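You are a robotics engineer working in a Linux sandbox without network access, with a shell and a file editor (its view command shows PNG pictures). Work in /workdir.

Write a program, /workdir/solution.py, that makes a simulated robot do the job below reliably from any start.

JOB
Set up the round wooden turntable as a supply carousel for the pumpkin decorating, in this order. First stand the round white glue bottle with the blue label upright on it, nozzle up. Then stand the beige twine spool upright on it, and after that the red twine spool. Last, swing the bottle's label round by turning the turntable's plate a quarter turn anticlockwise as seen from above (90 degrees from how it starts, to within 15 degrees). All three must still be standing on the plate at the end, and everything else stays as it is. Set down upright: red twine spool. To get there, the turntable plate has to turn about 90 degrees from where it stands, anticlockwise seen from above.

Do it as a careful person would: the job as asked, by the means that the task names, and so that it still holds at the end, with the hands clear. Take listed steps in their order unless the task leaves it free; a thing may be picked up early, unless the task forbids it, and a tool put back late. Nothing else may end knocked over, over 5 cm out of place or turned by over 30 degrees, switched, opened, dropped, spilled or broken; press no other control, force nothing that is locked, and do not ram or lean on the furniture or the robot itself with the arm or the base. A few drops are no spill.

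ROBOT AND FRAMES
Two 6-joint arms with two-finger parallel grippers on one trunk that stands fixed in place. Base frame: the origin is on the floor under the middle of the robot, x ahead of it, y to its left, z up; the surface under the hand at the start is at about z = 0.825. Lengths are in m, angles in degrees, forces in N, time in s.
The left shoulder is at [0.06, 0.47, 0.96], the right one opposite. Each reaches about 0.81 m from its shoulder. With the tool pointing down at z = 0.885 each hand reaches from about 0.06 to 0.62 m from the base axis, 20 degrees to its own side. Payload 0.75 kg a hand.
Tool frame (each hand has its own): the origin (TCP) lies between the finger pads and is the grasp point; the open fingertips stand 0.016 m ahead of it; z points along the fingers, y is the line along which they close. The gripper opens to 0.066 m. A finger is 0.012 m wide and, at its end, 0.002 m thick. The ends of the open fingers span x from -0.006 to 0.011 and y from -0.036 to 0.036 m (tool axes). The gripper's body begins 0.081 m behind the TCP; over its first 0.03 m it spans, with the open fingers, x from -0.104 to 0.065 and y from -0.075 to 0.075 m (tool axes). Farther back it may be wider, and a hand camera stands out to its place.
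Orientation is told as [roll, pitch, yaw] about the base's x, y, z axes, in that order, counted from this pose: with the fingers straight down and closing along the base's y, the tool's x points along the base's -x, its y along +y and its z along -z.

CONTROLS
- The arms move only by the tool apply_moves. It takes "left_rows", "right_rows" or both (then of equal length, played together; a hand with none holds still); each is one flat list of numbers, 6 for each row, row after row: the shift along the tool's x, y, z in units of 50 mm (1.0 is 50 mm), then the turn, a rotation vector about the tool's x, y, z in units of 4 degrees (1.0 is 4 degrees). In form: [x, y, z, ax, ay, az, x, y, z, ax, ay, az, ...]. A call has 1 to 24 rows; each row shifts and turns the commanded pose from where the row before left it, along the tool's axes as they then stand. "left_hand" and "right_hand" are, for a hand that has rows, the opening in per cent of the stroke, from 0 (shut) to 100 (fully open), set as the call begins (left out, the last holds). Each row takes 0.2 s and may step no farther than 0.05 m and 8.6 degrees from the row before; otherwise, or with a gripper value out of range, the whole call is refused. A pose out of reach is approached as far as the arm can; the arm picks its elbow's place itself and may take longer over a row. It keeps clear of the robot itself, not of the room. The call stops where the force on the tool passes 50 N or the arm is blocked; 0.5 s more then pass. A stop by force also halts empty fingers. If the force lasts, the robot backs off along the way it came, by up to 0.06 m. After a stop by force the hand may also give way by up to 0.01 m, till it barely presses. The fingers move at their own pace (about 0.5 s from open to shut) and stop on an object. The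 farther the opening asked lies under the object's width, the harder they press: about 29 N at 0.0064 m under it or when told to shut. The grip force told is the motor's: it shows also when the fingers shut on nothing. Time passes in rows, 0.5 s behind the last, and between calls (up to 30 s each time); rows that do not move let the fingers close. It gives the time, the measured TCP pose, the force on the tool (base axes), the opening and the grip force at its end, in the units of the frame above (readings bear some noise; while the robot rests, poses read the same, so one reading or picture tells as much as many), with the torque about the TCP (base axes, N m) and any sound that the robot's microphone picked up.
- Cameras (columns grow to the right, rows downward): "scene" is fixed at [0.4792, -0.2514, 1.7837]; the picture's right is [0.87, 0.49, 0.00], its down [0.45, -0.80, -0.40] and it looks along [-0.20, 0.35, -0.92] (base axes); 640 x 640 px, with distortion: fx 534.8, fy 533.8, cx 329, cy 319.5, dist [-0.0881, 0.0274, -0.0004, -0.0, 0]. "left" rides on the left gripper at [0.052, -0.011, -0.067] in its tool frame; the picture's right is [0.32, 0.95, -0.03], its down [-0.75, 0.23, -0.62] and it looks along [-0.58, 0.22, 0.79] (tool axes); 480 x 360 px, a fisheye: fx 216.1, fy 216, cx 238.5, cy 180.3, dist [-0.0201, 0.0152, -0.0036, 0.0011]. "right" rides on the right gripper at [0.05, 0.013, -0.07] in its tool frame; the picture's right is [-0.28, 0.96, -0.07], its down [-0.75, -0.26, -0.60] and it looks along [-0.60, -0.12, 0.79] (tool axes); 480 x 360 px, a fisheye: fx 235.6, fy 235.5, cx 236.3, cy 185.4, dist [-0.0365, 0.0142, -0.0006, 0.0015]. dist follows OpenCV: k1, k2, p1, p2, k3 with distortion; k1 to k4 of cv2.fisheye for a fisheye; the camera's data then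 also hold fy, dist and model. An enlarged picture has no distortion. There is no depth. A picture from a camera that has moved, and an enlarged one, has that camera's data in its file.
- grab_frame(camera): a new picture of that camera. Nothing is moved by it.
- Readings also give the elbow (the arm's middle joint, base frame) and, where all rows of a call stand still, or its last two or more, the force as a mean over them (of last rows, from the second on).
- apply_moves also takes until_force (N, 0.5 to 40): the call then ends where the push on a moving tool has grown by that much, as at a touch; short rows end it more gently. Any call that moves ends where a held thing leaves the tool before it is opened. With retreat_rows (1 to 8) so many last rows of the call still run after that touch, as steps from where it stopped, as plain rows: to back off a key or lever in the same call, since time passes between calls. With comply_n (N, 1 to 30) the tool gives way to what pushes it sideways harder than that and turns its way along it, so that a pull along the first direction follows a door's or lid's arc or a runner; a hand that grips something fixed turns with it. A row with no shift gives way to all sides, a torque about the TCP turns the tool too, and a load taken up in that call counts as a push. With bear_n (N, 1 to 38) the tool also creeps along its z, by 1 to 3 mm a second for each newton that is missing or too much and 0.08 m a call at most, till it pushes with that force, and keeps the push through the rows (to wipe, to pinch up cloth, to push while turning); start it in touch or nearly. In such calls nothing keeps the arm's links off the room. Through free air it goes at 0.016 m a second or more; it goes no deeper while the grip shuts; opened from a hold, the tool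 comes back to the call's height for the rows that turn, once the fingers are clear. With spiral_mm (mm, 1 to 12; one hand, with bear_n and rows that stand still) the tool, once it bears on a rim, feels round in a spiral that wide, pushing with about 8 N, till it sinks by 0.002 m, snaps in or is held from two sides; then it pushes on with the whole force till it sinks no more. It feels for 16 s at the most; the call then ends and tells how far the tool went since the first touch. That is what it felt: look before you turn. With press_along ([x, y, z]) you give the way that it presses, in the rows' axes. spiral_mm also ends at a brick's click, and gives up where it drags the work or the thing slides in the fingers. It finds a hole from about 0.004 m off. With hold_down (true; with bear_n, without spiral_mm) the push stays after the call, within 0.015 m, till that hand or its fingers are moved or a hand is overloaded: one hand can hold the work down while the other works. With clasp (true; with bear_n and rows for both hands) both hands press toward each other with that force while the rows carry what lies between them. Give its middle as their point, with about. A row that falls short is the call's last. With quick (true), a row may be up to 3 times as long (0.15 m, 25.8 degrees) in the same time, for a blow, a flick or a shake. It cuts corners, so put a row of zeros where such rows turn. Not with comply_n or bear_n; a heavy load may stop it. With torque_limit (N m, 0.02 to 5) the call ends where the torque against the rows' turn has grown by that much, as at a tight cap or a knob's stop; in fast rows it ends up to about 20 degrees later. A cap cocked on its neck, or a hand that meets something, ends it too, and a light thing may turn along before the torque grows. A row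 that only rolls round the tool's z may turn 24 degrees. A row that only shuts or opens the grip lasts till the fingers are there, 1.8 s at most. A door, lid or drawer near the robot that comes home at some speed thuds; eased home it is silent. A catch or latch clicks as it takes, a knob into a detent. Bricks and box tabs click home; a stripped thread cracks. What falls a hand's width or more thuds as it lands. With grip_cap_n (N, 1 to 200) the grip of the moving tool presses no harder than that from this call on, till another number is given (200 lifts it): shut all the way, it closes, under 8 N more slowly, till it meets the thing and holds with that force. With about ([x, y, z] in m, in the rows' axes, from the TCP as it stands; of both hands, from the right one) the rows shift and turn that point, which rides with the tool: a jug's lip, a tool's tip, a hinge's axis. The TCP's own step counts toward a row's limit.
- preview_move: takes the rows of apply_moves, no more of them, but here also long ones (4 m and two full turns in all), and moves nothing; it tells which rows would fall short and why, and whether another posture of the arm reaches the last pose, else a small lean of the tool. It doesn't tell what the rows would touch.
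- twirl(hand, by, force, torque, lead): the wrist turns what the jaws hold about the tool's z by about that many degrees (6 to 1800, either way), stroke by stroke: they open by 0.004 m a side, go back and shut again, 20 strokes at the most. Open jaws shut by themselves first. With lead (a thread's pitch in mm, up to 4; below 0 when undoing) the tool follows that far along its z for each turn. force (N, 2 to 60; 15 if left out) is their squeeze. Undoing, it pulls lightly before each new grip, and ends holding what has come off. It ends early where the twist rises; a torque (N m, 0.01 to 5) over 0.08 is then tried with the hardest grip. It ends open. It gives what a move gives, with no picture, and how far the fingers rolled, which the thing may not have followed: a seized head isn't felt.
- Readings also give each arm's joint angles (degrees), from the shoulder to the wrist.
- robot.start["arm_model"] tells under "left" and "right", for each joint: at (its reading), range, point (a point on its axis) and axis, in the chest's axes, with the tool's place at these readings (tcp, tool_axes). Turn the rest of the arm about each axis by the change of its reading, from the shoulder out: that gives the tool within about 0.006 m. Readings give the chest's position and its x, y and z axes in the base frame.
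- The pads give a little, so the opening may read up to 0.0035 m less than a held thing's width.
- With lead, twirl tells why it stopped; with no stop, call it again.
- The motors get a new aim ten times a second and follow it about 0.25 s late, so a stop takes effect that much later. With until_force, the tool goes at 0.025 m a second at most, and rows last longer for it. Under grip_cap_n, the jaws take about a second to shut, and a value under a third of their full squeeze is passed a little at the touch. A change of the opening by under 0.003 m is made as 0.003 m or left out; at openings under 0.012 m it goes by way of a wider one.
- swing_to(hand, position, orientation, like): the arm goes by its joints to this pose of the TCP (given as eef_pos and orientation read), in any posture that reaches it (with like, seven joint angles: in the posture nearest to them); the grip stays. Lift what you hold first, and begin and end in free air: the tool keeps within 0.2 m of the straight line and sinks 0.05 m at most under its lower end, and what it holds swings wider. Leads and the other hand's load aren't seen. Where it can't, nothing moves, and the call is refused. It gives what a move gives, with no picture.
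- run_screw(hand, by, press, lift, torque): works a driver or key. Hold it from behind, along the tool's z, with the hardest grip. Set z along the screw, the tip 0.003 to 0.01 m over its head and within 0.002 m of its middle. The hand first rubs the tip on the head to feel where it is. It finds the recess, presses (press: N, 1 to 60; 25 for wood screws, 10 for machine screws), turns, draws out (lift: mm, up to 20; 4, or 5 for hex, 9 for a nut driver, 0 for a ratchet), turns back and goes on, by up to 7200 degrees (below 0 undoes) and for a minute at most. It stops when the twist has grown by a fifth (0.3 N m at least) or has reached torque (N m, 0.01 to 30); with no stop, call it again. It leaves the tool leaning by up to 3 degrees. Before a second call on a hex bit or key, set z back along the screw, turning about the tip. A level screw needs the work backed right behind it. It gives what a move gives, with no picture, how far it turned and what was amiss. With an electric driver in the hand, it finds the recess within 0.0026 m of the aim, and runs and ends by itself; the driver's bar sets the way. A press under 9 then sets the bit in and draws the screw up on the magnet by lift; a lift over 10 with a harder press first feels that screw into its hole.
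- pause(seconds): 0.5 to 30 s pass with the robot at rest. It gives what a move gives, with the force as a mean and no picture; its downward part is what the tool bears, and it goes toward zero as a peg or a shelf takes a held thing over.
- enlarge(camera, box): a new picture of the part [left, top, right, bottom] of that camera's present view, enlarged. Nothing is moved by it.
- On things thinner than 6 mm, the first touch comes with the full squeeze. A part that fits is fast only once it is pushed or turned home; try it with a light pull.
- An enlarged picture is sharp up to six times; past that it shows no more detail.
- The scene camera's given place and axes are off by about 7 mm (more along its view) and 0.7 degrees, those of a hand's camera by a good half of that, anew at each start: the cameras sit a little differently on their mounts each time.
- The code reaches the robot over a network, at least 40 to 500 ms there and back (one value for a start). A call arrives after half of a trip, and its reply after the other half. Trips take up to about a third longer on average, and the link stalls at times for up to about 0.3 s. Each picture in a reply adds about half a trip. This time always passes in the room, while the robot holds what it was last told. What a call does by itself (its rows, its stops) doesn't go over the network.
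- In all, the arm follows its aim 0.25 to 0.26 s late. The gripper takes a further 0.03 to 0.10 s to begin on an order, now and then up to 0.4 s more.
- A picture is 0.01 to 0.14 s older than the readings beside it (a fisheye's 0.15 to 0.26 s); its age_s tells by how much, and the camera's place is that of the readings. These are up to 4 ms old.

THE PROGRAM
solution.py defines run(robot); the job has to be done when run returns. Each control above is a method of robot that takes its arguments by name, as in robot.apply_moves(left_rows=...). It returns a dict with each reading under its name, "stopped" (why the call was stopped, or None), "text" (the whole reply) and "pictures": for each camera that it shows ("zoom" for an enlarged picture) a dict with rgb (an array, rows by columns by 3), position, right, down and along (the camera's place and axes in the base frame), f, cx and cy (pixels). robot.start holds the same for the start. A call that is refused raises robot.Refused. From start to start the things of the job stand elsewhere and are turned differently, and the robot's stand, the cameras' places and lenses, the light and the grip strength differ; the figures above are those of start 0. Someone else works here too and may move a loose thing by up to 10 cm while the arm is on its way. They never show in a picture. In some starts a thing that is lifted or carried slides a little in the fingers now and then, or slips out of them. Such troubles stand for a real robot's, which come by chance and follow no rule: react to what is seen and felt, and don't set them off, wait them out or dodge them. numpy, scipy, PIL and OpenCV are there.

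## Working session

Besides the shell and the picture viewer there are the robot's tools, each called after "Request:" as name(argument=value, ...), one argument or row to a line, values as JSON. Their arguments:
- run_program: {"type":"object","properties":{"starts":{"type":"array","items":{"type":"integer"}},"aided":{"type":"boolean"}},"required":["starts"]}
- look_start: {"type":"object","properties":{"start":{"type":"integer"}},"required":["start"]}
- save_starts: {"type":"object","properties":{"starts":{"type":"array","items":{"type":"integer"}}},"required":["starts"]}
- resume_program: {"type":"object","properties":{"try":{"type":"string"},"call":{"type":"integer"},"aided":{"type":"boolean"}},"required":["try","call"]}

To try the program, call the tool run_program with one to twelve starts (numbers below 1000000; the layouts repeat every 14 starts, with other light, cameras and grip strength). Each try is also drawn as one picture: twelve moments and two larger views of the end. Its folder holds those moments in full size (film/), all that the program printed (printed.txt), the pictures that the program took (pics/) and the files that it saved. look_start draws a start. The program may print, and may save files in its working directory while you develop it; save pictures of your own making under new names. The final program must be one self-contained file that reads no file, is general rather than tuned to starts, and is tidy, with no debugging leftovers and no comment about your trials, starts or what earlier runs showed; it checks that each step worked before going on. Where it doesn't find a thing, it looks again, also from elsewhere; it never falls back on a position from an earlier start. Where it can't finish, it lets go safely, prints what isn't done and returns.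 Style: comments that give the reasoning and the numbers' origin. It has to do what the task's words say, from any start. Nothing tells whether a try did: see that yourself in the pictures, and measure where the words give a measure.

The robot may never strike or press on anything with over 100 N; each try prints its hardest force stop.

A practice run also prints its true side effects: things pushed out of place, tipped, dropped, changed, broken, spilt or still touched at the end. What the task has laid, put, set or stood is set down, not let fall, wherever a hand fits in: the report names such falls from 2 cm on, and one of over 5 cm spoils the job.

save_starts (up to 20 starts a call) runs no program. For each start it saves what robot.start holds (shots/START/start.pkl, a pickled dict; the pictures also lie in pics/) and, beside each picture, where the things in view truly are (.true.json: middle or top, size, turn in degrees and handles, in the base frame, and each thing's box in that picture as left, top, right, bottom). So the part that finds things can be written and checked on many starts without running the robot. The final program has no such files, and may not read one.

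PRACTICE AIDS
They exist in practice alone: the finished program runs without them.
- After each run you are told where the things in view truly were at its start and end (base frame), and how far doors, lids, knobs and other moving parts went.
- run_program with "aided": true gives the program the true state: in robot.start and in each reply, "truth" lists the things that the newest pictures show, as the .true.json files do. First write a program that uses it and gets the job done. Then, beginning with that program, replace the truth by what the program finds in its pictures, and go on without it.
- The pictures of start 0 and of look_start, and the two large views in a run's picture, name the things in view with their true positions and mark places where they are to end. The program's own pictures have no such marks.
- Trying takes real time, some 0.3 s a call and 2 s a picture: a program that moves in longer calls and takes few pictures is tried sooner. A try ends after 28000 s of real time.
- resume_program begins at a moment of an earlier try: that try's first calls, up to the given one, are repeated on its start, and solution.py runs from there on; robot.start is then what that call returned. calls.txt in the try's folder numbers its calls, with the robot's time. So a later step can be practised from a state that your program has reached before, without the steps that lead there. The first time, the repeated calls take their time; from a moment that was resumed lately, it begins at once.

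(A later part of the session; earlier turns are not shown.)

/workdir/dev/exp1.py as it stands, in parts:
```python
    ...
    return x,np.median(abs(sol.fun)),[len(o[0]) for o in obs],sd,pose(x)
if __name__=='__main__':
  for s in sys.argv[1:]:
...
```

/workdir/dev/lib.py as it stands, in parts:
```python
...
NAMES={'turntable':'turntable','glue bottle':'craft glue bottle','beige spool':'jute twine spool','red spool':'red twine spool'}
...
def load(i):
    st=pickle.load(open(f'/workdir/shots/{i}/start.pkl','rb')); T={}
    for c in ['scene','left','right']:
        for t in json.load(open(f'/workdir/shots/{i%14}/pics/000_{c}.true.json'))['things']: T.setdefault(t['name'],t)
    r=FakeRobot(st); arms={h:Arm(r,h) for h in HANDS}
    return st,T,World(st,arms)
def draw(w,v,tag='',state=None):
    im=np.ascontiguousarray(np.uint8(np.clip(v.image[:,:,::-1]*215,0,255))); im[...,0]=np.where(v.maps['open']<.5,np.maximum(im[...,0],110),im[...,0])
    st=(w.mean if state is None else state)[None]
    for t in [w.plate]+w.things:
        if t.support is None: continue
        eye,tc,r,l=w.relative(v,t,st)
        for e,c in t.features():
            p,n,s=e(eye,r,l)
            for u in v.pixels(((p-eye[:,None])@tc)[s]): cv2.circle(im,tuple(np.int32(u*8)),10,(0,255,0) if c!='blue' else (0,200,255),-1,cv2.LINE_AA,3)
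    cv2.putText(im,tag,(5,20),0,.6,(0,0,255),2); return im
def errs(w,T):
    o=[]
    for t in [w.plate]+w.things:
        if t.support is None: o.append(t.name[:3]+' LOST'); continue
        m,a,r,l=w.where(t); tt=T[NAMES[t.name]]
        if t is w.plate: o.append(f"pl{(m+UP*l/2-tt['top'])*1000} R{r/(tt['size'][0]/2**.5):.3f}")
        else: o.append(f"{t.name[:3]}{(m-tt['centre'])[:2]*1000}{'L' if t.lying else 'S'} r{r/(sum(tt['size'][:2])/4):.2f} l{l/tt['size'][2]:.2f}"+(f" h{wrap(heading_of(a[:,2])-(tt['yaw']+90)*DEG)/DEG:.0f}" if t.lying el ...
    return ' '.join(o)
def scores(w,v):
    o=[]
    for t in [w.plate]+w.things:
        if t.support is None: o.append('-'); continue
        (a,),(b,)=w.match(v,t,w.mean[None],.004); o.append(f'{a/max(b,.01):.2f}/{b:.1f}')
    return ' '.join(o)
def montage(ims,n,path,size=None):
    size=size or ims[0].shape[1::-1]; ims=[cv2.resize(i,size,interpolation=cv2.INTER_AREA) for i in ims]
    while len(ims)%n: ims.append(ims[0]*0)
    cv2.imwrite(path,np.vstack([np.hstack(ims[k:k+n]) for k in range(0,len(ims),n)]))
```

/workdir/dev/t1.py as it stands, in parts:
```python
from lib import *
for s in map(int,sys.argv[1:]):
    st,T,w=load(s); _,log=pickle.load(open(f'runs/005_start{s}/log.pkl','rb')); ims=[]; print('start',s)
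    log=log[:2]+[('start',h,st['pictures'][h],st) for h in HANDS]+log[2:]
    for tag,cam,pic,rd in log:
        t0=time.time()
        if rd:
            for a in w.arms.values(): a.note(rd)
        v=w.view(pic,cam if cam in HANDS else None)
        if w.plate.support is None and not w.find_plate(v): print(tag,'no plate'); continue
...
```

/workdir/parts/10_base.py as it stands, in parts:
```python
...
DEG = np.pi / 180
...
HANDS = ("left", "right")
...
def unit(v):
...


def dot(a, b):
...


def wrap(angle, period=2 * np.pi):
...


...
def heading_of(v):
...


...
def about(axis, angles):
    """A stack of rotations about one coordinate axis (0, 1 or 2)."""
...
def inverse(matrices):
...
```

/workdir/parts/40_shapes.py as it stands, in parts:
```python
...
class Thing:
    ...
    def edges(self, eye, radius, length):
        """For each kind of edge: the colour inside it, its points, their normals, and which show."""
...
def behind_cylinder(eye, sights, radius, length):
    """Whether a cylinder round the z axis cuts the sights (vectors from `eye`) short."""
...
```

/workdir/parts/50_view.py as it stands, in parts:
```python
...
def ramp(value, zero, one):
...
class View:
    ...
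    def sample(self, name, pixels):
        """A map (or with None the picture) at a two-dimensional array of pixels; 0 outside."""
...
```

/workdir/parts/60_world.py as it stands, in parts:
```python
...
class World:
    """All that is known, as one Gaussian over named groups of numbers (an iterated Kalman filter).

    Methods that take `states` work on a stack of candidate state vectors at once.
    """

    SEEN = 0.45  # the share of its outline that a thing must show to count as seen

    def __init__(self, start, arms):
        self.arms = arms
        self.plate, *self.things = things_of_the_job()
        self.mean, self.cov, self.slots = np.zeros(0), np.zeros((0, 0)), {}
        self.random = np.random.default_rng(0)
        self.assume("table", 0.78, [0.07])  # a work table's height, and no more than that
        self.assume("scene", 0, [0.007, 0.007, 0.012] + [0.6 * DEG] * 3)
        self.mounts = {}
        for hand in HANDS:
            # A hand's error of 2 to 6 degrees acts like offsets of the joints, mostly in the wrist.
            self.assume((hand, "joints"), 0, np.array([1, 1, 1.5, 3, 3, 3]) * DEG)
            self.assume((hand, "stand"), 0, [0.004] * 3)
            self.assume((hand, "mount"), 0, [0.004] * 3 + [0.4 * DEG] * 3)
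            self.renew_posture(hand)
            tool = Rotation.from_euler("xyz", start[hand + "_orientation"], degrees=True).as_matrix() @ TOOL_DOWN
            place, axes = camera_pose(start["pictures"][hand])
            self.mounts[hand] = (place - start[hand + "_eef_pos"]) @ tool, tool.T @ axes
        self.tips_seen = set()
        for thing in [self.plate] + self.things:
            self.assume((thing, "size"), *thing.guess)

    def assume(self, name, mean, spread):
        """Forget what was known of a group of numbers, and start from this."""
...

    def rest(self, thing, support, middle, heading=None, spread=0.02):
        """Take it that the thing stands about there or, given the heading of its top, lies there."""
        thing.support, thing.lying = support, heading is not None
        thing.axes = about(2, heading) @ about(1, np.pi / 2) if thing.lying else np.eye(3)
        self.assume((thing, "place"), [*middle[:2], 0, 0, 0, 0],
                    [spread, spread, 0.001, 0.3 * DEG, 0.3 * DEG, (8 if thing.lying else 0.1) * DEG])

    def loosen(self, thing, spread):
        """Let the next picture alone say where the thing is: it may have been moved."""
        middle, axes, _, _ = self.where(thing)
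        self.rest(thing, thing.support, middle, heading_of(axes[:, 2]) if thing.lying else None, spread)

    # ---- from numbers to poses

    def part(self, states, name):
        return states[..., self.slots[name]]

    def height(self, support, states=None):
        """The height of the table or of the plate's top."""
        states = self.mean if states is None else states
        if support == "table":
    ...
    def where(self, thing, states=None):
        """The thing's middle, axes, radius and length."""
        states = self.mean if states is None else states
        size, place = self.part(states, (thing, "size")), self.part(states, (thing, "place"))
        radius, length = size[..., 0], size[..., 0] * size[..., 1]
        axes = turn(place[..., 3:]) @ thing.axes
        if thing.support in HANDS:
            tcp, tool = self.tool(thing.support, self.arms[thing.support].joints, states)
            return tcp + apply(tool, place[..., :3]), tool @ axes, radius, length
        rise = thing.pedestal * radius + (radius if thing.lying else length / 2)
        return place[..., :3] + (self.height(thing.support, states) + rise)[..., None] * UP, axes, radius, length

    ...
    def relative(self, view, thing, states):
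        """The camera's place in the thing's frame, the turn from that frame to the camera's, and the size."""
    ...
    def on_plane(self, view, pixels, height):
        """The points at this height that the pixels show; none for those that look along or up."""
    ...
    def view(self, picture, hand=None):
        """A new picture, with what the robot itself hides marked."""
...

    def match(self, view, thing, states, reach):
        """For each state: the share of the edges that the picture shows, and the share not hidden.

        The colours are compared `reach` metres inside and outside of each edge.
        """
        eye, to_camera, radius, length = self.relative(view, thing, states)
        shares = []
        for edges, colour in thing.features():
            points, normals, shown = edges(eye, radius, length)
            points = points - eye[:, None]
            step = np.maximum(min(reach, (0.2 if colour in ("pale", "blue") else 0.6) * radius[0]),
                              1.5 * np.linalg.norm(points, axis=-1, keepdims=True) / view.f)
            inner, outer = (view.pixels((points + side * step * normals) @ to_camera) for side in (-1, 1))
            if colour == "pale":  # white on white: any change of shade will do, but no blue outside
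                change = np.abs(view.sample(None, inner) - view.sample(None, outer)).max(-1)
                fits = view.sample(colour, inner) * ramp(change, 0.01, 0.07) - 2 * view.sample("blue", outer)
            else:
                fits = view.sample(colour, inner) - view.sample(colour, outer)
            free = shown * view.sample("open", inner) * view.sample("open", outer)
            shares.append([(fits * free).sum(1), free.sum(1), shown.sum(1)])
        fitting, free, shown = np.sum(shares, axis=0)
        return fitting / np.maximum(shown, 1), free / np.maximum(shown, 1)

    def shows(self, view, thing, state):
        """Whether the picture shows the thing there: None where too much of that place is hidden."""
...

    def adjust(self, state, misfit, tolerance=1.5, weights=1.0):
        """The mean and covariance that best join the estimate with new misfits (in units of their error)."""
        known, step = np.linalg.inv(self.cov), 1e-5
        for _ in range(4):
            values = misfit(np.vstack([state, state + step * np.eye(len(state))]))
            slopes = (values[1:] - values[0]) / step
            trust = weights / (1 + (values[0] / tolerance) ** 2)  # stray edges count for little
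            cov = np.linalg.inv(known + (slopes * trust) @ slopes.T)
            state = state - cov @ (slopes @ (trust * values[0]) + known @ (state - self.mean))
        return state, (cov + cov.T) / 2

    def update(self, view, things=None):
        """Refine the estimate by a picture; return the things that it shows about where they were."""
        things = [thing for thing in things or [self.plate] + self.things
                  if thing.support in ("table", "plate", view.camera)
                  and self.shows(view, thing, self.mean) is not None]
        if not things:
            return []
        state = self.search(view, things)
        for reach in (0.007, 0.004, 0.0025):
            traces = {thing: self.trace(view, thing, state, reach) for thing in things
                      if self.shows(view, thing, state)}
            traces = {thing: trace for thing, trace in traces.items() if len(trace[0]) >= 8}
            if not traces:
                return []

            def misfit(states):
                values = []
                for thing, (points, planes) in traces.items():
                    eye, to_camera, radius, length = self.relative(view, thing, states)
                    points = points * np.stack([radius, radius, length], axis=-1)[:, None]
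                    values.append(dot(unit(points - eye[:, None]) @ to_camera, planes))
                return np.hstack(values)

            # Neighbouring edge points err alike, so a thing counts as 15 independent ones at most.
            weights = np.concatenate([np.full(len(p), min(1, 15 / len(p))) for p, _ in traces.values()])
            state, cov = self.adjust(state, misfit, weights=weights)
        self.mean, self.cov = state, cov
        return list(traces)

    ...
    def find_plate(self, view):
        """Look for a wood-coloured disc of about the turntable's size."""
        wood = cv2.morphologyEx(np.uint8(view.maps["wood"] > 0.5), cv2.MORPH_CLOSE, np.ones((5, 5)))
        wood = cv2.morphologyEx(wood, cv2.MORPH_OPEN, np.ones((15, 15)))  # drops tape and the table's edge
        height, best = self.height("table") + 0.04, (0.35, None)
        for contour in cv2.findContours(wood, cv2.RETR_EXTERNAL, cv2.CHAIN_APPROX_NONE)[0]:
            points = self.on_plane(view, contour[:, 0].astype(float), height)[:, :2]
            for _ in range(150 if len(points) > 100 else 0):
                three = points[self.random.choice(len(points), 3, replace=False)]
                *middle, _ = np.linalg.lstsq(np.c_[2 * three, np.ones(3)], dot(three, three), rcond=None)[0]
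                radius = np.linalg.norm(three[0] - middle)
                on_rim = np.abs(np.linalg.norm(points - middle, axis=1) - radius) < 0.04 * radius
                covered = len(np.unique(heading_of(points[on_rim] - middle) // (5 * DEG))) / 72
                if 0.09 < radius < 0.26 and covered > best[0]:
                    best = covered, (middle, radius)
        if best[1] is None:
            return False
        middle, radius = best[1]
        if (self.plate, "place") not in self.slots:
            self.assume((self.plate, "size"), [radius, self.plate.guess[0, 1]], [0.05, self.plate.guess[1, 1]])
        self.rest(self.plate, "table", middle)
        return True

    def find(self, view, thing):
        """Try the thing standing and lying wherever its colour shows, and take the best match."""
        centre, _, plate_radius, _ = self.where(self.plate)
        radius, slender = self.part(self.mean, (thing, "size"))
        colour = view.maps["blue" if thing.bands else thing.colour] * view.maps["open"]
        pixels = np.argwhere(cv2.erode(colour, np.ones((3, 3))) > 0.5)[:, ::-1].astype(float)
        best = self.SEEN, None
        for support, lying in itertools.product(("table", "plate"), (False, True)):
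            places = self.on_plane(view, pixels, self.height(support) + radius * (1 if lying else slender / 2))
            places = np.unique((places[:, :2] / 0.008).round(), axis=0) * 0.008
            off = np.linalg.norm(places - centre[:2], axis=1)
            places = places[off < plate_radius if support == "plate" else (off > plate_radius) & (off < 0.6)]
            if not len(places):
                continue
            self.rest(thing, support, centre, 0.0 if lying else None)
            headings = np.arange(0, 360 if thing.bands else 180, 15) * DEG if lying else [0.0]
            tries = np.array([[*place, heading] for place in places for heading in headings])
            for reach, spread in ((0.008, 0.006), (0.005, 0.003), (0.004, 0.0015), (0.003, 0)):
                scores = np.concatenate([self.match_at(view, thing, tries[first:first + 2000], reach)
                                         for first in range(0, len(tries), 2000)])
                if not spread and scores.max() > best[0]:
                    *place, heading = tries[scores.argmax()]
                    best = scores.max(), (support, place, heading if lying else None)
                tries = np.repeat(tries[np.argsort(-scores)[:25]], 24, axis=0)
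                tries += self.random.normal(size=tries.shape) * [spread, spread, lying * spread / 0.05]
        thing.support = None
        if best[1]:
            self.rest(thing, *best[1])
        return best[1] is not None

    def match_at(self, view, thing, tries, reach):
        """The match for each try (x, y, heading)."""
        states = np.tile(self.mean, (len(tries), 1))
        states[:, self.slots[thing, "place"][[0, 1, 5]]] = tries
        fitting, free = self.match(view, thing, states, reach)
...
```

```bash
cd /workdir && python3 - <<'EOF'
p='parts/60_world.py'; s=open(p).read()
def sub(a,b,new):
    global s
    i=s.index(a); j=s.index(b,i) if b else len(s); s=s[:i]+new+s[j:]
sub('    def rest(self','    # ---- from numbers to poses','''    def rest(self, thing, support, middle, heading=None, roll=0.0, spread=0.02):
        """Take it that the thing stands about there or, given the heading of its top, lies there.

        Its pose is a place and three turns about its own axes, of which x is up when it lies.
        """
        thing.support, thing.lying = support, heading is not None
        self.assume((thing, "pose"), [*middle[:2], 0, heading or 0.0, 0, roll],
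                    [spread, spread, 0.0005, (8 if thing.lying else 0.3) * DEG, 0.3 * DEG, 15 * DEG])

    def hold(self, thing, hand):
        """Take it that the fingers have shut on the thing, which centres and squares it between them."""
        middle, axes, _, _ = self.where(thing)
        tcp, tool = self.tool(hand, self.arms[hand].joints)
        axes = tool.T @ axes
        pitch = np.arctan2(axes[0, 2], axes[2, 2])
        thing.support, thing.lying = hand, False
        self.assume((thing, "pose"), [*(middle - tcp) @ tool * [1, 0, 1], 0, pitch, heading_of(axes[:, 0] @ about(1, pitch))],
                    [0.003, 0.0015, 0.003, 2 * DEG, 2 * DEG, 15 * DEG])

    def loosen(self, thing, shift):
        """Allow for a move of the thing by about this much, and a turn that moves its ends as far."""
        swing = shift / 0.06
        if thing.support in HANDS:
            spread = [shift, 0.1 * shift, shift, 0.2 * swing, swing, swing]
        else:
            spread = [shift, shift, 0, thing.lying * swing, 0, 3 * swing]
        slot = self.slots[thing, "pose"]
        self.cov[slot, slot] += np.square(spread)

''')
sub('        size, place = self.part(states','        if thing.support in HANDS:\n            tcp','''        size, place = self.part(states, (thing, "size")), self.part(states, (thing, "pose"))
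        radius, length = size[..., 0], size[..., 0] * size[..., 1]
        axes = about(0, place[..., 3]) @ about(1, place[..., 4]) @ about(2, place[..., 5])
        axes = self.ON_ITS_SIDE @ axes if thing.lying else axes
''')
s=s.replace("must show to count as seen\n","must show to count as seen\n    ON_ITS_SIDE = np.array([[0.0, 0, 1], [0, -1, 0], [1, 0, 0]])\n")
sub('    def match(self','    def adjust(self','''    def edges(self, view, thing, states):
        """The thing's edges in the camera's axes; those behind other things do not count as shown."""
        eye, to_camera, radius, length = self.relative(view, thing, states)
        others = [(other, *self.relative(view, other, states)) for other in [self.plate] + self.things
                  if other.support and other is not thing]
        for colour, points, normals, shown in thing.edges(eye, radius, length):
            points, clear = (points - eye[:, None]) @ to_camera, shown
            for other, its_eye, its_turn, its_radius, its_length in others:
                clear = clear & ~behind_cylinder(its_eye[:, None], points @ inverse(its_turn),
                                                 its_radius[:, None] + 0.002, its_length[:, None] - 0.004)
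            yield colour, points, normals @ to_camera, shown, clear

    def match(self, view, thing, states, reach):
        """For each state, the numbers of edge points that fit, that are not hidden, and in all.

        The colours are compared `reach` metres inside and outside of each edge.
        """
        radius, counts = self.part(self.mean, (thing, "size"))[0], []
        for colour, points, normals, shown, clear in self.edges(view, thing, states):
            step = np.maximum(min(reach, (0.18 if thing.patches else 0.6) * radius),
                              1.5 * np.linalg.norm(points, axis=-1, keepdims=True) / view.f)
            inner, outer = (view.pixels(points + side * step * normals) for side in (-1, 1))
            if colour == "pale":  # white on white: any change of shade will do, but no blue outside
                change = np.abs(view.sample(None, inner) - view.sample(None, outer)).max(-1)
                fits = view.sample(colour, inner) * ramp(change, 0.01, 0.07) - 2 * view.sample("blue", outer)
            else:
                fits = view.sample(colour, inner) - view.sample(colour, outer)
            free = clear * view.sample("open", inner) * view.sample("open", outer)
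            counts.append([(fits * free).sum(1), free.sum(1), shown.sum(1)])
        return np.sum(counts, axis=0)

    def evidence(self, view, thing, states, reach):
        """Edges that fit speak for a state, and those that should show but do not speak against it."""
        fitting, free, _ = self.match(view, thing, states, reach)
        return fitting - 0.25 * free

    def share(self, view, thing, state):
        """The share of the thing's edges that the picture shows; None where too many are hidden."""
        (fitting,), (free,), (shown,) = self.match(view, thing, state[None], 0.003)
        return None if free <= (0.15 if thing is self.plate else 0.35) * shown else fitting / free

    def search(self, view, things):
        """Among states drawn from the estimate, close in on those that match the picture best."""
        values, vectors = np.linalg.eigh(self.cov)
        best, roots = self.mean, (vectors * np.sqrt(np.maximum(values, 0))).T * 1.3
        for reach in (0.03, 0.02, 0.012, 0.007, 0.004, 0.002):
            states = np.vstack([self.mean, best, best + self.random.normal(size=(300, len(roots))) @ roots])
            leaders = states[np.argsort(-sum(self.evidence(view, thing, states, reach) for thing in things))[:40]]
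            best, roots = leaders[:10].mean(0), (leaders - leaders.mean(0)) / np.sqrt(len(leaders))
        return best

    def trace(self, view, thing, state, reach):
        """Find the edges near where the state puts them.

        Each gives a point of the thing and the plane through the camera in which that point lies.
        """
        eye, (to_camera,), (radius,), (length,) = self.relative(view, thing, state[None])
        found = []
        for colour, points, normals, _, clear in self.edges(view, thing, state[None]):
            if not clear.any():
                continue
            points, normals = points[clear], normals[clear]
            pixel = np.linalg.norm(points, axis=1) / view.f  # a pixel's size at each point
            window = max(reach / np.median(pixel), reach / 0.0012)
            offsets = np.arange(-window - 3, window + 3.1, 0.5)
            across = points[:, None] + normals[:, None] * (pixel[:, None] * offsets)[..., None]
            pixels = view.pixels(across)
            image, inside, free = (view.sample(name, pixels) for name in (None, colour, "open"))
            # An edge is a sharp change of colour with the thing's own colour 3 px inside it.
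            step = image[:, 7:-5] - image[:, 5:-7]
            if colour == "pale":  # the soft slope of its shadow is taken out
                step -= (image[:, 12:] - image[:, :-12]) / 6
                strength = 0.25 * np.linalg.norm(step, axis=-1) ** 0.5 * inside[:, :-12]
                strength *= 1 - cv2.dilate(view.sample("blue", pixels), np.ones((1, 11)))[:, 6:-6]
            else:
                strength = np.linalg.norm(step, axis=-1) * np.maximum(inside[:, :-12] - inside[:, 12:], 0)
            strength *= free[:, :-12] * free[:, 12:] * np.exp(-0.5 * (offsets[6:-6] / window) ** 2)
            good = strength.max(1) > 0.018
            rays = unit(across[np.arange(len(points)), strength.argmax(1) + 6])
            planes = unit(normals - rays * dot(normals, rays)[:, None])
            # An edge is good to about 0.7 px, and the shapes are true to about 0.7 mm.
            error = np.hypot(0.7, 0.0007 / pixel) / view.f * (1.5 if colour == "pale" else 1)
            found.append((((points @ to_camera.T + eye) / [radius, radius, length])[good], (planes / error[:, None])[good]))
        return [np.concatenate(part) for part in zip(*found)]

''')
s=s.replace("and self.shows(view, thing, self.mean) is not None]","and self.share(view, thing, self.mean) is not None]").replace("if self.shows(view, thing, state)}","if (self.share(view, thing, state) or 0) > self.SEEN}")
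s=s.replace('(self.plate, "place") not in','(self.plate, "pose") not in')
sub('    def find(self',None,'''    def find(self, view, thing):
        """Try the thing standing and lying wherever its colour shows, and take the best match."""
        centre, _, plate_radius, _ = self.where(self.plate)
        radius, slender = self.part(self.mean, (thing, "size"))
        colour = view.maps["blue" if thing.patches else thing.colour] * view.maps["open"]
        pixels = np.argwhere(cv2.erode(colour, np.ones((3, 3))) > 0.5)[:, ::-1].astype(float)
        best = 0, None
        for support, lying in itertools.product(("table", "plate"), (False, True)):
            places = self.on_plane(view, pixels, self.height(support) + radius * (1 if lying else slender / 2))
            places = np.unique((places[:, :2] / 0.008).round(), axis=0) * 0.008
            off = np.linalg.norm(places - centre[:2], axis=1)
            places = places[off < plate_radius if support == "plate" else (off > plate_radius) & (off < 0.55)]
            if not len(places):
                continue
            self.rest(thing, support, centre, 0.0 if lying else None)
            # A try is x, y, heading and roll; the angles that matter are drawn at random.
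            tries = np.repeat(np.pad(places, ((0, 0), (0, 2))), (12 if lying else 1) * (8 if thing.patches else 1), axis=0)
            tries = self.random.permutation(tries)[:6000]
            tries[:, 2:] = self.random.uniform(-np.pi, np.pi, (len(tries), 2)) * [lying, 1]
            for reach, spread in ((0.008, 0.007), (0.006, 0.004), (0.004, 0.002), (0.003, 0.001), (0.003, 0)):
                states = np.tile(self.mean, (len(tries), 1))
                states[:, self.slots[thing, "pose"][[0, 1, 3, 5]]] = tries
                scores = self.evidence(view, thing, states, reach)
                tries = np.repeat(tries[np.argsort(-scores)[:25]], 16, axis=0)
                tries[1:] += self.random.normal(size=tries[1:].shape) * spread / [1, 1, 0.05, 0.02] * [1, 1, lying, 1]
            if scores.max() > best[0] and (self.share(view, thing, states[scores.argmax()]) or 0) > self.FOUND:
                best = scores.max(), (support, tries[0], tries[0, 2] if lying else None, tries[0, 3])
        thing.support = None
        if best[1]:
            self.rest(thing, *best[1])
        return best[1] is not None


''')
s=s.replace("    SEEN = 0.45  # the share of its outline that a thing must show to count as seen\n","    SEEN, FOUND = 0.4, 0.55  # the shares of its edges that a thing must show where expected, and elsewhere\n")
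open(p,'w').write(s)
p='dev/lib.py'; s=open(p).read()
sub("        eye,tc,r,l=w.relative","    cv2.putText","""        for c,p,n,s,cl in w.edges(v,t,st):
            for u in v.pixels(p[cl]): cv2.circle(im,tuple(np.int32(u*8)),10,(0,255,0) if c!='blue' else (0,200,255),-1,cv2.LINE_AA,3)
""")
s=s.replace("(a,),(b,)=w.match(v,t,w.mean[None],.004); o.append(f'{a/max(b,.01):.2f}/{b:.1f}')","(a,),(b,),(c,)=w.match(v,t,w.mean[None],.003); o.append(f'{a/max(b,.01):.2f}/{b/max(c,1):.1f}')")
s=s.replace('''/DEG:.0f}" if t.lying''','''/DEG:.0f} ro{wrap(w.part(w.mean,(t,'pose'))[5])/DEG:.0f}" if t.lying''')
open(p,'w').write(s)
EOF
python3 dev/t1.py 0
```

```text
start 0
park  s tgbr 0.78/1.0 0.65/0.9 0.82/1.0 0.95/1.0 pl[ -5.1  28.  -15.7] R1.039 glu[-4.4 36.3]L r0.99 l0.98 h-0 ro102 bei[-4.  19.8]S r1.11 l1.11 red[ 3.1 29.3]S r1.07 l1.05 1.1
park  z tgbr 0.77/1.0 0.69/0.9 0.88/1.0 0.99/1.0 pl[ -4.3  27.9 -13.6] R1.037 glu[-4.3 35.9]L r0.99 l0.98 h-0 ro98 bei[-3.3 20.5]S r1.10 l1.11 red[ 3.1 29.4]S r1.07 l1.05 0.4
start l tgr  0.99/0.4 0.62/1.0 0.00/0.0 0.68/1.0 pl[-2.7 17.3 -5.9] R1.023 glu[-4.6 21.2]L r0.98 l0.97 h1 ro96 bei[-0.4 12.7]S r1.09 l1.10 red[ 0.2 18.3]S r1.06 l1.02 0.4
start r tgb  0.87/0.6 0.58/0.7 0.91/1.0 0.00/0.0 pl[-4.3 12.6 -6.7] R1.026 glu[-6.3 17.1]L r0.99 l0.97 h1 ro95 bei[-2.1  8.5]S r1.07 l1.05 red[-1.3 14.4]S r1.06 l1.03 0.4
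surveyl tgbr 0.74/0.5 0.42/0.6 0.63/0.6 0.82/1.0 pl[-3.9 12.2 -3.6] R1.023 glu[-6.4 15.7]L r0.99 l0.97 h1 ro94 bei[-1.6  8.7]S r1.06 l1.03 red[-1.7 13.5]S r1.05 l1.03 0.4
b15   l tgr  1.00/0.3 0.66/1.0 0.00/0.0 0.95/1.0 pl[-3.8 10.5 -0.9] R1.018 glu[-7.1 12.1]L r0.98 l0.97 h1 ro93 bei[-1.5  8.1]S r1.05 l1.03 red[-3.6 10.2]S r1.04 l1.02 0.4
b10   l tgr  0.98/0.2 0.69/0.9 0.00/0.0 0.94/1.0 pl[-3.6 10.2  0. ] R1.016 glu[-7.1 11.2]L r0.98 l0.96 h1 ro92 bei[-1.4  8.2]S r1.05 l1.02 red[-3.9  9.4]S r1.04 l1.01 0.4
b5    l gr   1.00/0.1 0.59/0.9 0.00/0.0 0.98/1.0 pl[-3.3  9.8  0.6] R1.014 glu[-7.1 10.3]L r0.99 l0.96 h1 ro92 bei[-1.   8.1]S r1.05 l1.02 red[-4.1  8.8]S r1.03 l1.01 0.3
b10up l gr   0.88/0.1 0.60/1.0 0.00/0.0 0.96/1.0 pl[-3.2  9.6  1.2] R1.013 glu[-7.2  9.8]L r0.99 l0.96 h1 ro91 bei[-0.9  8.3]S r1.05 l1.02 red[-4.4  8.4]S r1.03 l1.01 0.2
b10t  l gr   0.79/0.1 0.69/1.0 0.00/0.0 0.96/1.0 pl[-3.3  9.6  1.3] R1.012 glu[-7.4  9.7]L r0.99 l0.96 h1 ro91 bei[-0.9  8.3]S r1.05 l1.02 red[-4.6  8.4]S r1.03 l1.01 0.3
b15y  l tgr  1.00/0.2 0.68/1.0 0.00/0.0 1.00/0.7 pl[-3.4  9.5  1.5] R1.012 glu[-7.7  9.4]L r0.99 l0.96 h1 ro91 bei[-1.   8.3]S r1.05 l1.02 red[-4.9  8.2]S r1.03 l1.01 0.4
b15y  l tg   0.77/0.5 0.60/1.0 0.00/0.0 0.00/0.0 pl[-3.4  9.5  1.8] R1.012 glu[-7.7  9.2]L r0.99 l0.96 h1 ro91 bei[-1.1  8.2]S r1.05 l1.02 red[-4.9  8. ]S r1.03 l1.01 0.3
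r15   l r    1.00/0.1 0.10/0.0 0.00/0.0 0.97/1.0 pl[-3.6  8.9  1.3] R1.013 glu[-8.2  8.9]L r0.99 l0.96 h1 ro91 bei[-0.9  7.5]S r1.05 l1.02 red[-5.2  8.1]S r1.03 l1.01 0.1
r10   l r    0.00/0.0 0.00/0.0 0.00/0.0 0.96/1.0 pl[-3.6  8.7  1.1] R1.013 glu[-8.4  8.8]L r0.99 l0.96 h1 ro91 bei[-0.8  7.3]S r1.05 l1.02 red[-5.4  8.1]S r1.03 l1.01 0.1
r6    l r    0.00/0.0 0.00/0.0 0.00/0.0 1.00/1.0 pl[-3.7  8.5  1. ] R1.013 glu[-8.5  8.7]L r0.99 l0.96 h1 ro91 bei[-0.8  7.1]S r1.05 l1.02 red[-5.5  8.1]S r1.03 l1.01 0.1
r15   l r    1.00/0.1 0.00/0.0 0.00/0.0 0.96/1.0 pl[-3.7  8.5  1. ] R1.013 glu[-8.6  8.7]L r0.99 l0.96 h1 ro91 bei[-0.8  7.1]S r1.05 l1.02 red[-5.5  8.1]S r1.03 l1.01 0.1
c20   l tbr  0.84/0.5 0.00/0.0 0.63/0.7 0.71/1.0 pl[-4.   9.2  1. ] R1.015 glu[-8.8  9.8]L r0.99 l0.96 h1 ro91 bei[-1.1  7.3]S r1.05 l1.01 red[-5.5  9.4]S r1.03 l1.01 0.3
c12   l tr   0.59/0.5 0.00/0.0 0.10/0.5 0.60/1.0 pl[-3.6  9.1  1. ] R1.014 glu[-8.5  9.5]L r0.99 l0.96 h1 ro91 bei[-0.8  7.4]S r1.05 l1.01 red[-5.3  9.1]S r1.03 l1.01 0.3
c13h  l t    0.88/0.4 0.00/0.0 0.01/0.6 0.05/0.0 pl[-3.8  9.1  1.3] R1.014 glu[-8.7  9.5]L r0.99 l0.96 h1 ro91 bei[-0.9  7.5]S r1.05 l1.01 red[-5.5  9.1]S r1.03 l1.01 0.2
j0.2  r tbr  0.83/0.7 0.40/0.0 0.74/1.0 0.48/1.0 pl[-4.7  7.6 -0.7] R1.018 glu[-9.   8.6]L r0.99 l0.96 h1 ro91 bei[-2.3  5.3]S r1.05 l1.01 red[-5.3  7.8]S r1.03 l1.01 0.3
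j0.12 r tbr  0.84/0.7 1.00/0.1 0.75/1.0 0.51/1.0 pl[-4.9  7.2  0.1] R1.018 glu[-9.1  8.3]L r0.99 l0.96 h1 ro91 bei[-2.5  5. ]S r1.05 l1.01 red[-5.5  7.5]S r1.03 l1.01 0.3
j0.07 r tbr  0.83/0.6 0.86/0.1 0.87/1.0 0.57/1.0 pl[-5.1  7.   0.5] R1.019 glu[-9.2  8.1]L r0.99 l0.96 h1 ro91 bei[-2.7  4.8]S r1.05 l1.01 red[-5.6  7.3]S r1.03 l1.01 0.3
j0.2  r tbr  0.81/0.7 0.39/0.0 0.75/1.0 0.54/1.0 pl[-4.9  7.   0.3] R1.019 glu[-9.2  8.1]L r0.99 l0.96 h1 ro91 bei[-2.5  4.8]S r1.05 l1.01 red[-5.6  7.4]S r1.03 l1.01 0.3
c20   r tgr  0.81/0.5 0.59/0.7 0.00/0.0 0.59/1.0 pl[-6.   7.1  0.4] R1.018 glu[-9.7  7.9]L r0.99 l0.96 h1 ro91 bei[-4.1  5.2]S r1.05 l1.01 red[-6.5  6.6]S r1.03 l1.01 0.4
c12   r tgr  0.66/0.5 0.51/0.5 0.00/0.0 0.47/0.9 pl[-6.2  7.2  0. ] R1.019 glu[-9.5  8.1]L r0.99 l0.96 h1 ro92 bei[-4.5  5.2]S r1.05 l1.01 red[-6.4  6.7]S r1.03 l1.01 0.4
```

View /workdir/v/t0.png

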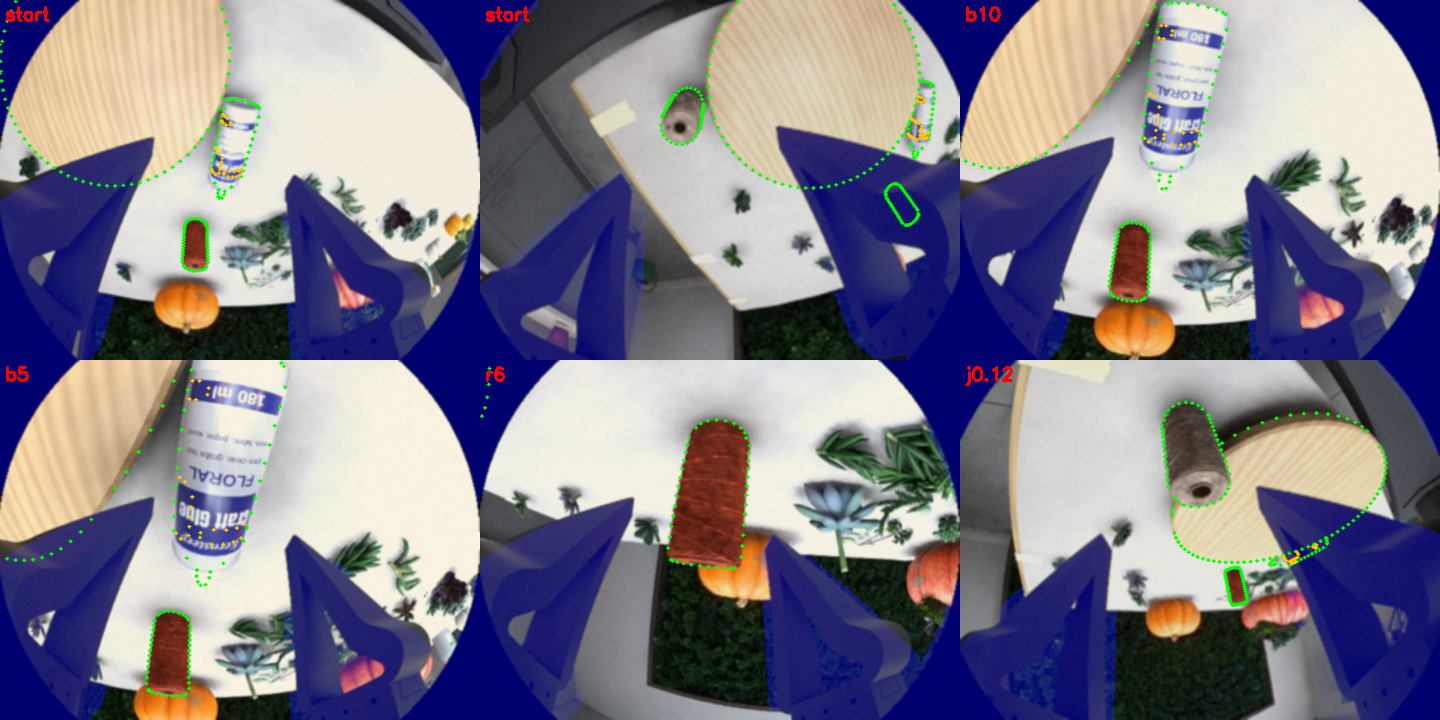

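```bash
cd /workdir && python3 - <<'EOF'
p='parts/60_world.py'; s=open(p).read()
s=s.replace("""* [1, 1, lying, 1]
""","""* [1, 1, lying, 1]
                tries[1::3, 3] = self.random.uniform(-np.pi, np.pi, len(tries[1::3]))
""")
open(p,'w').write(s)
EOF
cat > dev/t5.py <<'EOF'
from lib import *
from multiprocessing import Pool
cv2.setNumThreads(1)
def one(s):
    st,T,w=load(s); o=[]; ims=[]; t0=time.time()
    for cam in ('scene','left','right'):
        v=w.view(st['pictures'][cam],cam if cam in HANDS else None)
        if w.plate.support is None and not w.find_plate(v): o.append('noplate'); ims.append(draw(w,v,str(s))); continue
        f=''
        for t in w.things:
            if t.support is None and w.find(v,t):
                bad=np.linalg.norm((w.where(t)[0]-T[NAMES[t.name]]['centre'])[:2])>.06 or t.lying!=bool(t.patches)
                f+=f"{t.name[0]}{w.share(v,t,w.mean):.2f}{'!!' if bad else ''} "
        seen=w.update(v); o.append(f+'['+''.join(t.name[0] for t in seen)+']'); ims.append(draw(w,v,str(s)))
    montage(ims,3,f'v/s{s}.png',(480,420))
    return f"{s} {' '.join(o)} {errs(w,T)} {time.time()-t0:.0f}s"
if __name__=='__main__':
    np.set_printoptions(precision=0)
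    for r in Pool(2).imap(one,list(map(int,sys.argv[1:])) or sorted(map(int,os.listdir('shots')))): print(' '.join(r.replace('. ',' ').replace('.]',']').split()))
EOF
OMP_NUM_THREADS=1 python3 dev/t5.py
```

```text
0 g0.65 b0.56 r0.87 [tgbr] [tgr] [tgb] pl[-5 12 -4] R1.020 glu[-5 15]L r1.02 l1.01 h1 ro4 bei[-3 8]S r1.09 l1.09 red[-2 14]S r1.06 l1.01 2s
1 g0.76 [tg] b0.84!! r0.70!! [tgbr] [tb] pl[ 10 -5 -11] R1.036 glu[12 -0]L r1.00 l1.01 h-0 ro9 bei[ 20 -32]L r0.97 l0.99 h59 ro51 red[22 -3]S r1.02 l1.03 2s
2 noplate g0.84 r0.72!! [gr] b0.85 [b] pl[ 21 -19 -7] R1.044 glu[48 -7]L r1.00 l0.99 h-1 ro144 bei[-13 14]S r0.96 l0.91 red[57 -4]S r1.11 l1.09 2s
3 g0.82 b0.76 r0.85 [tgbr] [tgbr] [tgb] pl[-2 5 -1] R1.013 glu[-5 6]L r1.01 l1.00 h1 ro1 bei[1 7]S r1.03 l1.02 red[-5 7]S r1.05 l1.01 2s
4 g0.96!! b0.75 r0.63 [tgbr] [tbr] [tb] pl[10 -8 -2] R1.017 glu[ 31 -18]S r1.08 l1.06 bei[ 10 -10]S r1.10 l1.03 red[11 -7]S r1.07 l1.08 2s
5 g0.75 b0.60 r0.97 [tgbr] [tgr] [tb] pl[ 2 -2 -5] R1.016 glu[2 0]L r1.01 l1.01 h0 ro2 bei[ 5 -3]S r1.08 l1.03 red[ 2 -1]S r1.06 l1.02 2s
6 g0.94!! b0.74 r0.92 [tgbr] [] [tb] pl[-5 9 0] R1.013 glu[27 14]S r1.02 l1.02 bei[-5 10]S r1.06 l1.02 red[-2 10]S r1.08 l1.11 1s
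7 g0.63 b0.86 r1.00 [tgbr] [tgr] [tgb] pl[-4 -3 7] R1.008 glu[-3 -4]L r1.00 l1.00 h-0 ro4 bei[-3 -1]S r1.08 l1.03 red[-4 -6]S r1.05 l1.02 2s
8 g0.75 b0.60!! r0.76 [tgr] [tgr] [tg] pl[1 3 3] R1.005 glu[2 3]L r1.01 l1.00 h0 ro1 bei[-31 6]L r0.96 l0.97 h-119 ro-157 red[-0 3]S r1.05 l1.00 2s
9 g0.66 b0.79 r0.94 [tgbr] [tgbr] [tb] pl[11 -1 -3] R1.024 glu[11 1]L r1.03 l1.01 h1 ro3 bei[13 -2]S r1.07 l1.03 red[14 3]S r1.10 l1.03 2s
10 g0.78 b0.64 r0.86 [tgbr] [tgr] [tb] pl[-2 -3 -5] R1.022 glu[-4 1]L r0.98 l0.97 h-1 ro100 bei[-1 -3]S r1.08 l1.01 red[ 0 -0]S r1.07 l1.01 2s
11 g0.84!! b0.89 r1.00 [tgbr] [tbr] [tb] pl[ 2 -8 11] R1.001 glu[ 10 -17]S r1.15 l1.13 bei[ 1 -4]S r1.06 l1.07 red[ -2 -11]S r1.07 l1.02 2s
12 g0.66 [tg] r0.71 [tgr] b0.63!! [tg] pl[-4 -3 -0] R1.022 glu[ 0 -2]L r1.01 l1.01 h-0 ro1 bei[-155 108]S r0.92 l0.93 red[-0 -7]S r1.00 l1.01 2s
13 g0.87 b0.60 r0.93 [tgbr] [gbr] [] pl[ -5 -12 -2] R0.979 glu[ -6 -11]L r1.02 l1.00 h0 ro2 bei[-12 -10]S r0.99 l1.11 red[ -8 -15]S r1.01 l1.04 2s
14 g0.69 r0.77 [tgr] b0.65!! [tgr] [tg] pl[-4 7 -7] R1.040 glu[-2 13]L r1.04 l1.03 h1 ro1 bei[ 307 -112]L r1.00 l0.98 h-136 ro-12 red[ 3 13]S r1.09 l1.05 2s
15 g0.69 b0.67 [tgb] r0.69 [tgr] [tgb] pl[ 2 -2 7] R1.011 glu[ 2 -4]L r0.99 l0.99 h1 ro2 bei[ 3 -1]S r1.05 l1.08 red[ 3 -4]S r1.00 l1.01 2s
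16 g0.75 b0.61 r0.82 [tgbr] [tgr] [tgb] pl[-6 -1 3] R1.001 glu[-5 -2]L r1.00 l1.00 h-0 ro4 bei[-4 -0]S r1.07 l1.04 red[-8 -4]S r1.06 l1.02 2s
17 g0.87 r0.83 [tgr] [tgr] b0.89 [tb] pl[1 2 6] R1.004 glu[2 1]L r1.00 l1.00 h-0 ro5 bei[ 7 10]S r0.99 l0.91 red[ 1 -0]S r1.07 l1.01 2s
18 g0.70!! [tg] r0.86!! [tr] [t] pl[ 7 -3 16] R0.984 glu[ 19 -19]S r1.08 l1.07 bei LOST red[-7 6]L r1.13 l1.16 h39 ro114 2s
19 g0.89!! b0.62 r0.91 [tgbr] [tr] [tb] pl[ 2 -1 -19] R1.041 glu[33 4]S r0.99 l0.99 bei[ 3 -7]S r1.07 l1.06 red[8 5]S r1.10 l1.09 2s
20 g0.66 b0.95 r0.93 [tgbr] [tg] [tgb] pl[ 5 -3 0] R1.007 glu[ 6 -6]L r1.01 l1.01 h-1 ro-7 bei[ 4 -3]S r1.06 l1.05 red[ 5 -4]S r1.06 l1.10 2s
21 g0.68 b0.74 r1.00 [tgbr] [tgr] [tgb] pl[-3 1 9] R1.011 glu[-4 -0]L r1.00 l1.00 h0 ro-1 bei[-4 1]S r1.07 l1.05 red[-5 -1]S r1.08 l1.03 2s
22 g0.73 b0.66 r0.72 [tgbr] [tgb] [tg] pl[4 6 2] R0.997 glu[1 5]L r1.00 l0.99 h1 ro4 bei[ 6 17]S r1.05 l1.07 red[-2 6]S r1.06 l1.08 2s
23 g0.73 b0.67 r1.00 [tgbr] [g] [tb] pl[ 2 -1 -11] R1.033 glu[21 0]L r1.07 l1.06 h1 ro7 bei[-0 -4]S r1.10 l1.05 red[ 9 -2]S r1.10 l1.08 2s
24 g0.77 r0.77 [tgr] b0.80!! [tgr] [b] pl[-6 -1 -5] R1.022 glu[-3 1]L r1.02 l1.01 h-1 ro-71 bei[ -9 -31]L r1.04 l0.98 h-167 ro162 red[-0 -0]S r1.10 l1.01 2s
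25 g0.76!! b0.58 r0.81 [tgr] [tr] [tb] pl[ 1 -2 16] R0.993 glu[ 3 -14]S r1.14 l1.11 bei[-2 4]S r1.01 l1.08 red[-5 -9]S r1.04 l1.00 2s
26 g0.74 r0.56 [tgr] b0.78!! [tg] [t] pl[-4 -5 2] R1.018 glu[-2 -5]L r0.99 l0.99 h-0 ro90 bei[-62 44]L r0.92 l0.93 h165 ro-113 red[-3 -8]S r1.08 l1.14 2s
27 g0.68 b0.72 r0.78 [tgbr] [tgbr] [] pl[ 2 4 13] R0.988 glu[4 3]L r1.00 l0.98 h-1 ro7 bei[2 2]S r1.02 l1.16 red[ 5 -1]S r0.99 l1.01 1s
28 g0.66 b0.68 r0.91 [tgbr] [tgr] [tgb] pl[-8 13 -6] R1.010 glu[-8 13]L r1.01 l0.99 h1 ro6 bei[-4 11]S r1.06 l1.05 red[-8 12]S r1.05 l1.01 2s
29 g0.78 r0.61 [tgr] b0.64 [tgbr] [tgb] pl[-2 -1 -3] R1.010 glu[ 1 -1]L r0.94 l0.94 h-2 ro95 bei[-0 -0]S r1.05 l1.10 red[-4 -3]S r1.06 l1.03 2s
30 g0.77 b0.59 r0.82 [tgbr] [tg] [t] pl[-0 -0 13] R1.005 glu[ 0 -3]L r0.98 l0.97 h0 ro90 bei[ 8 11]S r1.00 l0.98 red[-0 -5]S r1.07 l1.05 2s
31 g0.74 r0.87 [tgr] b0.64 [tgbr] [tgb] pl[ 8 3 -4] R1.014 glu[9 6]L r1.01 l1.00 h-1 ro7 bei[5 5]S r1.02 l1.00 red[10 3]S r1.07 l1.02 2s
32 g0.68!! [tg] b0.70!! r0.78!! [b] [t] pl[ 1 -5 39] R0.963 glu[ 18 -28]S r1.06 l1.05 bei[10 41]L r1.06 l1.08 h-136 ro-1 red[-24 8]L r1.13 l1.16 h-142 ro-50 2s
33 g0.74 r0.87 [tgr] [tgr] b0.89 [tgb] pl[-5 1 2] R1.012 glu[-6 1]L r0.99 l0.99 h0 ro3 bei[-1 7]S r1.03 l0.99 red[-6 0]S r1.09 l1.00 2s
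34 g0.65 b0.88 r0.98 [tgbr] [tg] [tgb] pl[-4 4 -4] R1.007 glu[-3 2]L r1.02 l1.02 h0 ro-3 bei[-4 5]S r1.06 l1.02 red[-4 3]S r1.06 l1.09 2s
35 g0.75 b0.63 r0.95 [tgr] [tg] [tgb] pl[ 8 -2 4] R1.018 glu[ 6 -1]L r1.01 l1.01 h0 ro1 bei[-8 12]S r0.92 l0.89 red[ 7 -0]S r1.10 l1.17 2s
36 g0.80 r0.73 [tgr] [tgr] b0.65 [tb] pl[-6 5 3] R1.011 glu[-5 5]L r1.01 l1.00 h-0 ro7 bei[-5 11]S r0.91 l0.90 red[-6 4]S r1.07 l1.02 2s
37 g0.66 b0.98 r0.96 [tgbr] [tg] [tgb] pl[ 6 -1 -8] R1.026 glu[7 2]L r1.03 l1.01 h0 ro2 bei[ 7 -3]S r1.14 l1.07 red[9 2]S r1.09 l1.07 2s
38 g0.72 b0.58 r0.85 [tgbr] [tgr] [tb] pl[ 3 0 -14] R1.046 glu[9 5]L r1.04 l1.02 h-0 ro4 bei[ 6 -9]S r1.10 l1.03 red[14 4]S r1.10 l1.04 2s
39 g0.75!! b0.93 r0.91 [tgbr] [tr] [tb] pl[ 0 -4 1] R1.006 glu[ 8 -23]S r1.02 l1.01 bei[ 0 -5]S r1.07 l1.16 red[ 0 -8]S r1.07 l1.02 2s
40 g0.68 [tg] b0.67!! r0.56!! [gr] [t] pl[-3 0 8] R1.002 glu[-6 0]L r0.94 l0.94 h-1 ro12 bei[134 119]L r0.92 l0.93 h80 ro-23 red[23 -2]L r1.10 l1.27 h0 ro-115 2s
41 g0.64 b0.58 r1.00 [tgbr] [tgbr] [] pl[ 4 -5 13] R1.013 glu[ 4 32]L r1.09 l1.08 h-169 ro140 bei[ 0 -5]S r1.02 l1.05 red[ 1 -8]S r1.00 l1.02 2s
42 g0.66 b0.55!! r0.79 [tgbr] [tgr] [tg] pl[-11 12 -6] R1.032 glu[-9 16]L r1.03 l1.02 h1 ro5 bei[-4 26]L r1.08 l1.06 h12 ro96 red[-6 16]S r1.09 l1.03 2s
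43 g0.73 b0.58 r0.56!! [tgr] [tgb] [tgb] pl[-3 6 -7] R1.011 glu[-7 7]L r1.00 l1.00 h2 ro4 bei[2 8]S r1.03 l1.01 red[ 4 23]L r0.87 l0.81 h101 ro-160 2s
44 g0.71 b0.71 r0.81 [tgbr] [tgr] [tgb] pl[ 3 -1 5] R1.025 glu[ 3 -2]L r1.00 l1.00 h-1 ro3 bei[ 1 -1]S r1.11 l0.91 red[ 1 -3]S r1.05 l1.03 2s
45 g0.75 b0.74 r0.78 [tgbr] [tgbr] [tgb] pl[-0 -1 -4] R1.024 glu[0 2]L r1.03 l1.02 h-0 ro1 bei[ 0 -3]S r1.09 l1.03 red[2 1]S r1.06 l1.03 2s
46 g0.56!! [tg] b0.69!! [t] [] pl[ 5 -10 15] R0.984 glu[ 21 -31]S r1.16 l1.14 bei[42 58]L r1.13 l1.16 h-52 ro-85 red LOST 2s
47 g0.67 b0.80 r0.92 [tgbr] [tgr] [tgb] pl[-1 5 -8] R1.033 glu[ 1 11]L r1.00 l1.00 h0 ro5 bei[1 1]S r1.06 l1.04 red[ 6 10]S r1.10 l1.01 2s
48 g0.68!! b0.98 r0.78 [tgbr] [tb] [tb] pl[ 3 -7 9] R0.990 glu[ 19 -28]S r1.15 l1.15 bei[ 2 -3]S r1.02 l1.01 red[ 1 -15]S r1.03 l1.06 2s
49 g0.74 b0.96 r0.99 [tgbr] [tg] [gb] pl[-2 4 1] R1.016 glu[-1 4]L r1.01 l1.01 h-0 ro5 bei[ 8 14]S r1.02 l1.04 red[-1 2]S r1.09 l1.15 2s
50 g0.73 r0.71 [tgr] [tgr] b0.69 [tgb] pl[ 2 4 -4] R1.009 glu[3 2]L r1.01 l1.00 h0 ro1 bei[1 4]S r1.05 l1.11 red[2 3]S r1.06 l1.02 3s
51 g0.74 b0.75 r0.94 [gbr] [tgbr] [tb] pl[7 8 3] R1.009 glu[10 8]L r1.01 l1.00 h-0 ro5 bei[ 7 11]S r1.05 l1.00 red[9 5]S r1.09 l1.01 2s
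52 g0.73 b0.74 r0.91 [tgbr] [tgbr] [tb] pl[-3 8 -9] R1.026 glu[-2 9]L r1.02 l1.01 h0 ro4 bei[-1 3]S r1.07 l1.01 red[-0 8]S r1.06 l1.01 2s
53 g0.60 r1.00 [tgr] b0.91!! [tgb] [tg] pl[-5 -0 -1] R1.028 glu[-1 1]L r1.03 l1.01 h-0 ro-0 bei[296 -38]L r1.02 l1.09 h107 ro76 red[-1 -2]S r1.09 l1.17 2s
54 g0.62 b0.62!! [tgb] r0.75 [tgr] [tg] pl[-3 1 -6] R1.027 glu[1 5]L r1.00 l1.00 h-1 ro5 bei[99 59]S r0.92 l0.94 red[-0 1]S r1.00 l1.02 2s
55 g0.92 r0.96 [tgr] b0.62 [tgbr] [] pl[ 4 6 17] R1.008 glu[4 6]L r1.02 l1.00 h0 ro3 bei[-18 7]S r0.98 l1.14 red[3 4]S r1.02 l1.03 2s
69 g0.99!! b0.57!! r0.99 [tgbr] [tgbr] [] pl[1 6 9] R1.002 glu[ 6 15]S r1.08 l1.05 bei[-17 12]L r1.02 l1.18 h-164 ro4 red[4 4]S r1.01 l1.03 2s
83 g0.82 b0.65!! r1.00 [tgbr] [tg] [] pl[-4 1 2] R1.009 glu[-2 4]L r1.02 l1.00 h-0 ro5 bei[-22 9]L r0.95 l1.11 h15 ro-97 red[-1 -0]S r1.00 l1.12 2s
97 g0.81 r0.85 [gr] b0.74 [tgr] [] pl[ 16 -10 5] R1.039 glu[ 13 -22]L r0.87 l0.85 h-7 ro-111 bei[ 1 10]S r0.96 l1.11 red[14 -9]S r1.01 l1.04 2s
111 g0.94!! b0.82 r1.00 [tgbr] [r] [] pl[-2 1 3] R0.993 glu[2 8]S r1.07 l1.05 bei[-18 -1]S r1.01 l1.12 red[ 0 -3]S r1.03 l1.08 2s
```

```bash
cd /workdir && python3 -c "
import cv2,numpy as np
cv2.imwrite('v/a.png',np.vstack([cv2.imread(f'v/s{s}.png') for s in (4,14,53)]))"
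```

```text
(no output)
```

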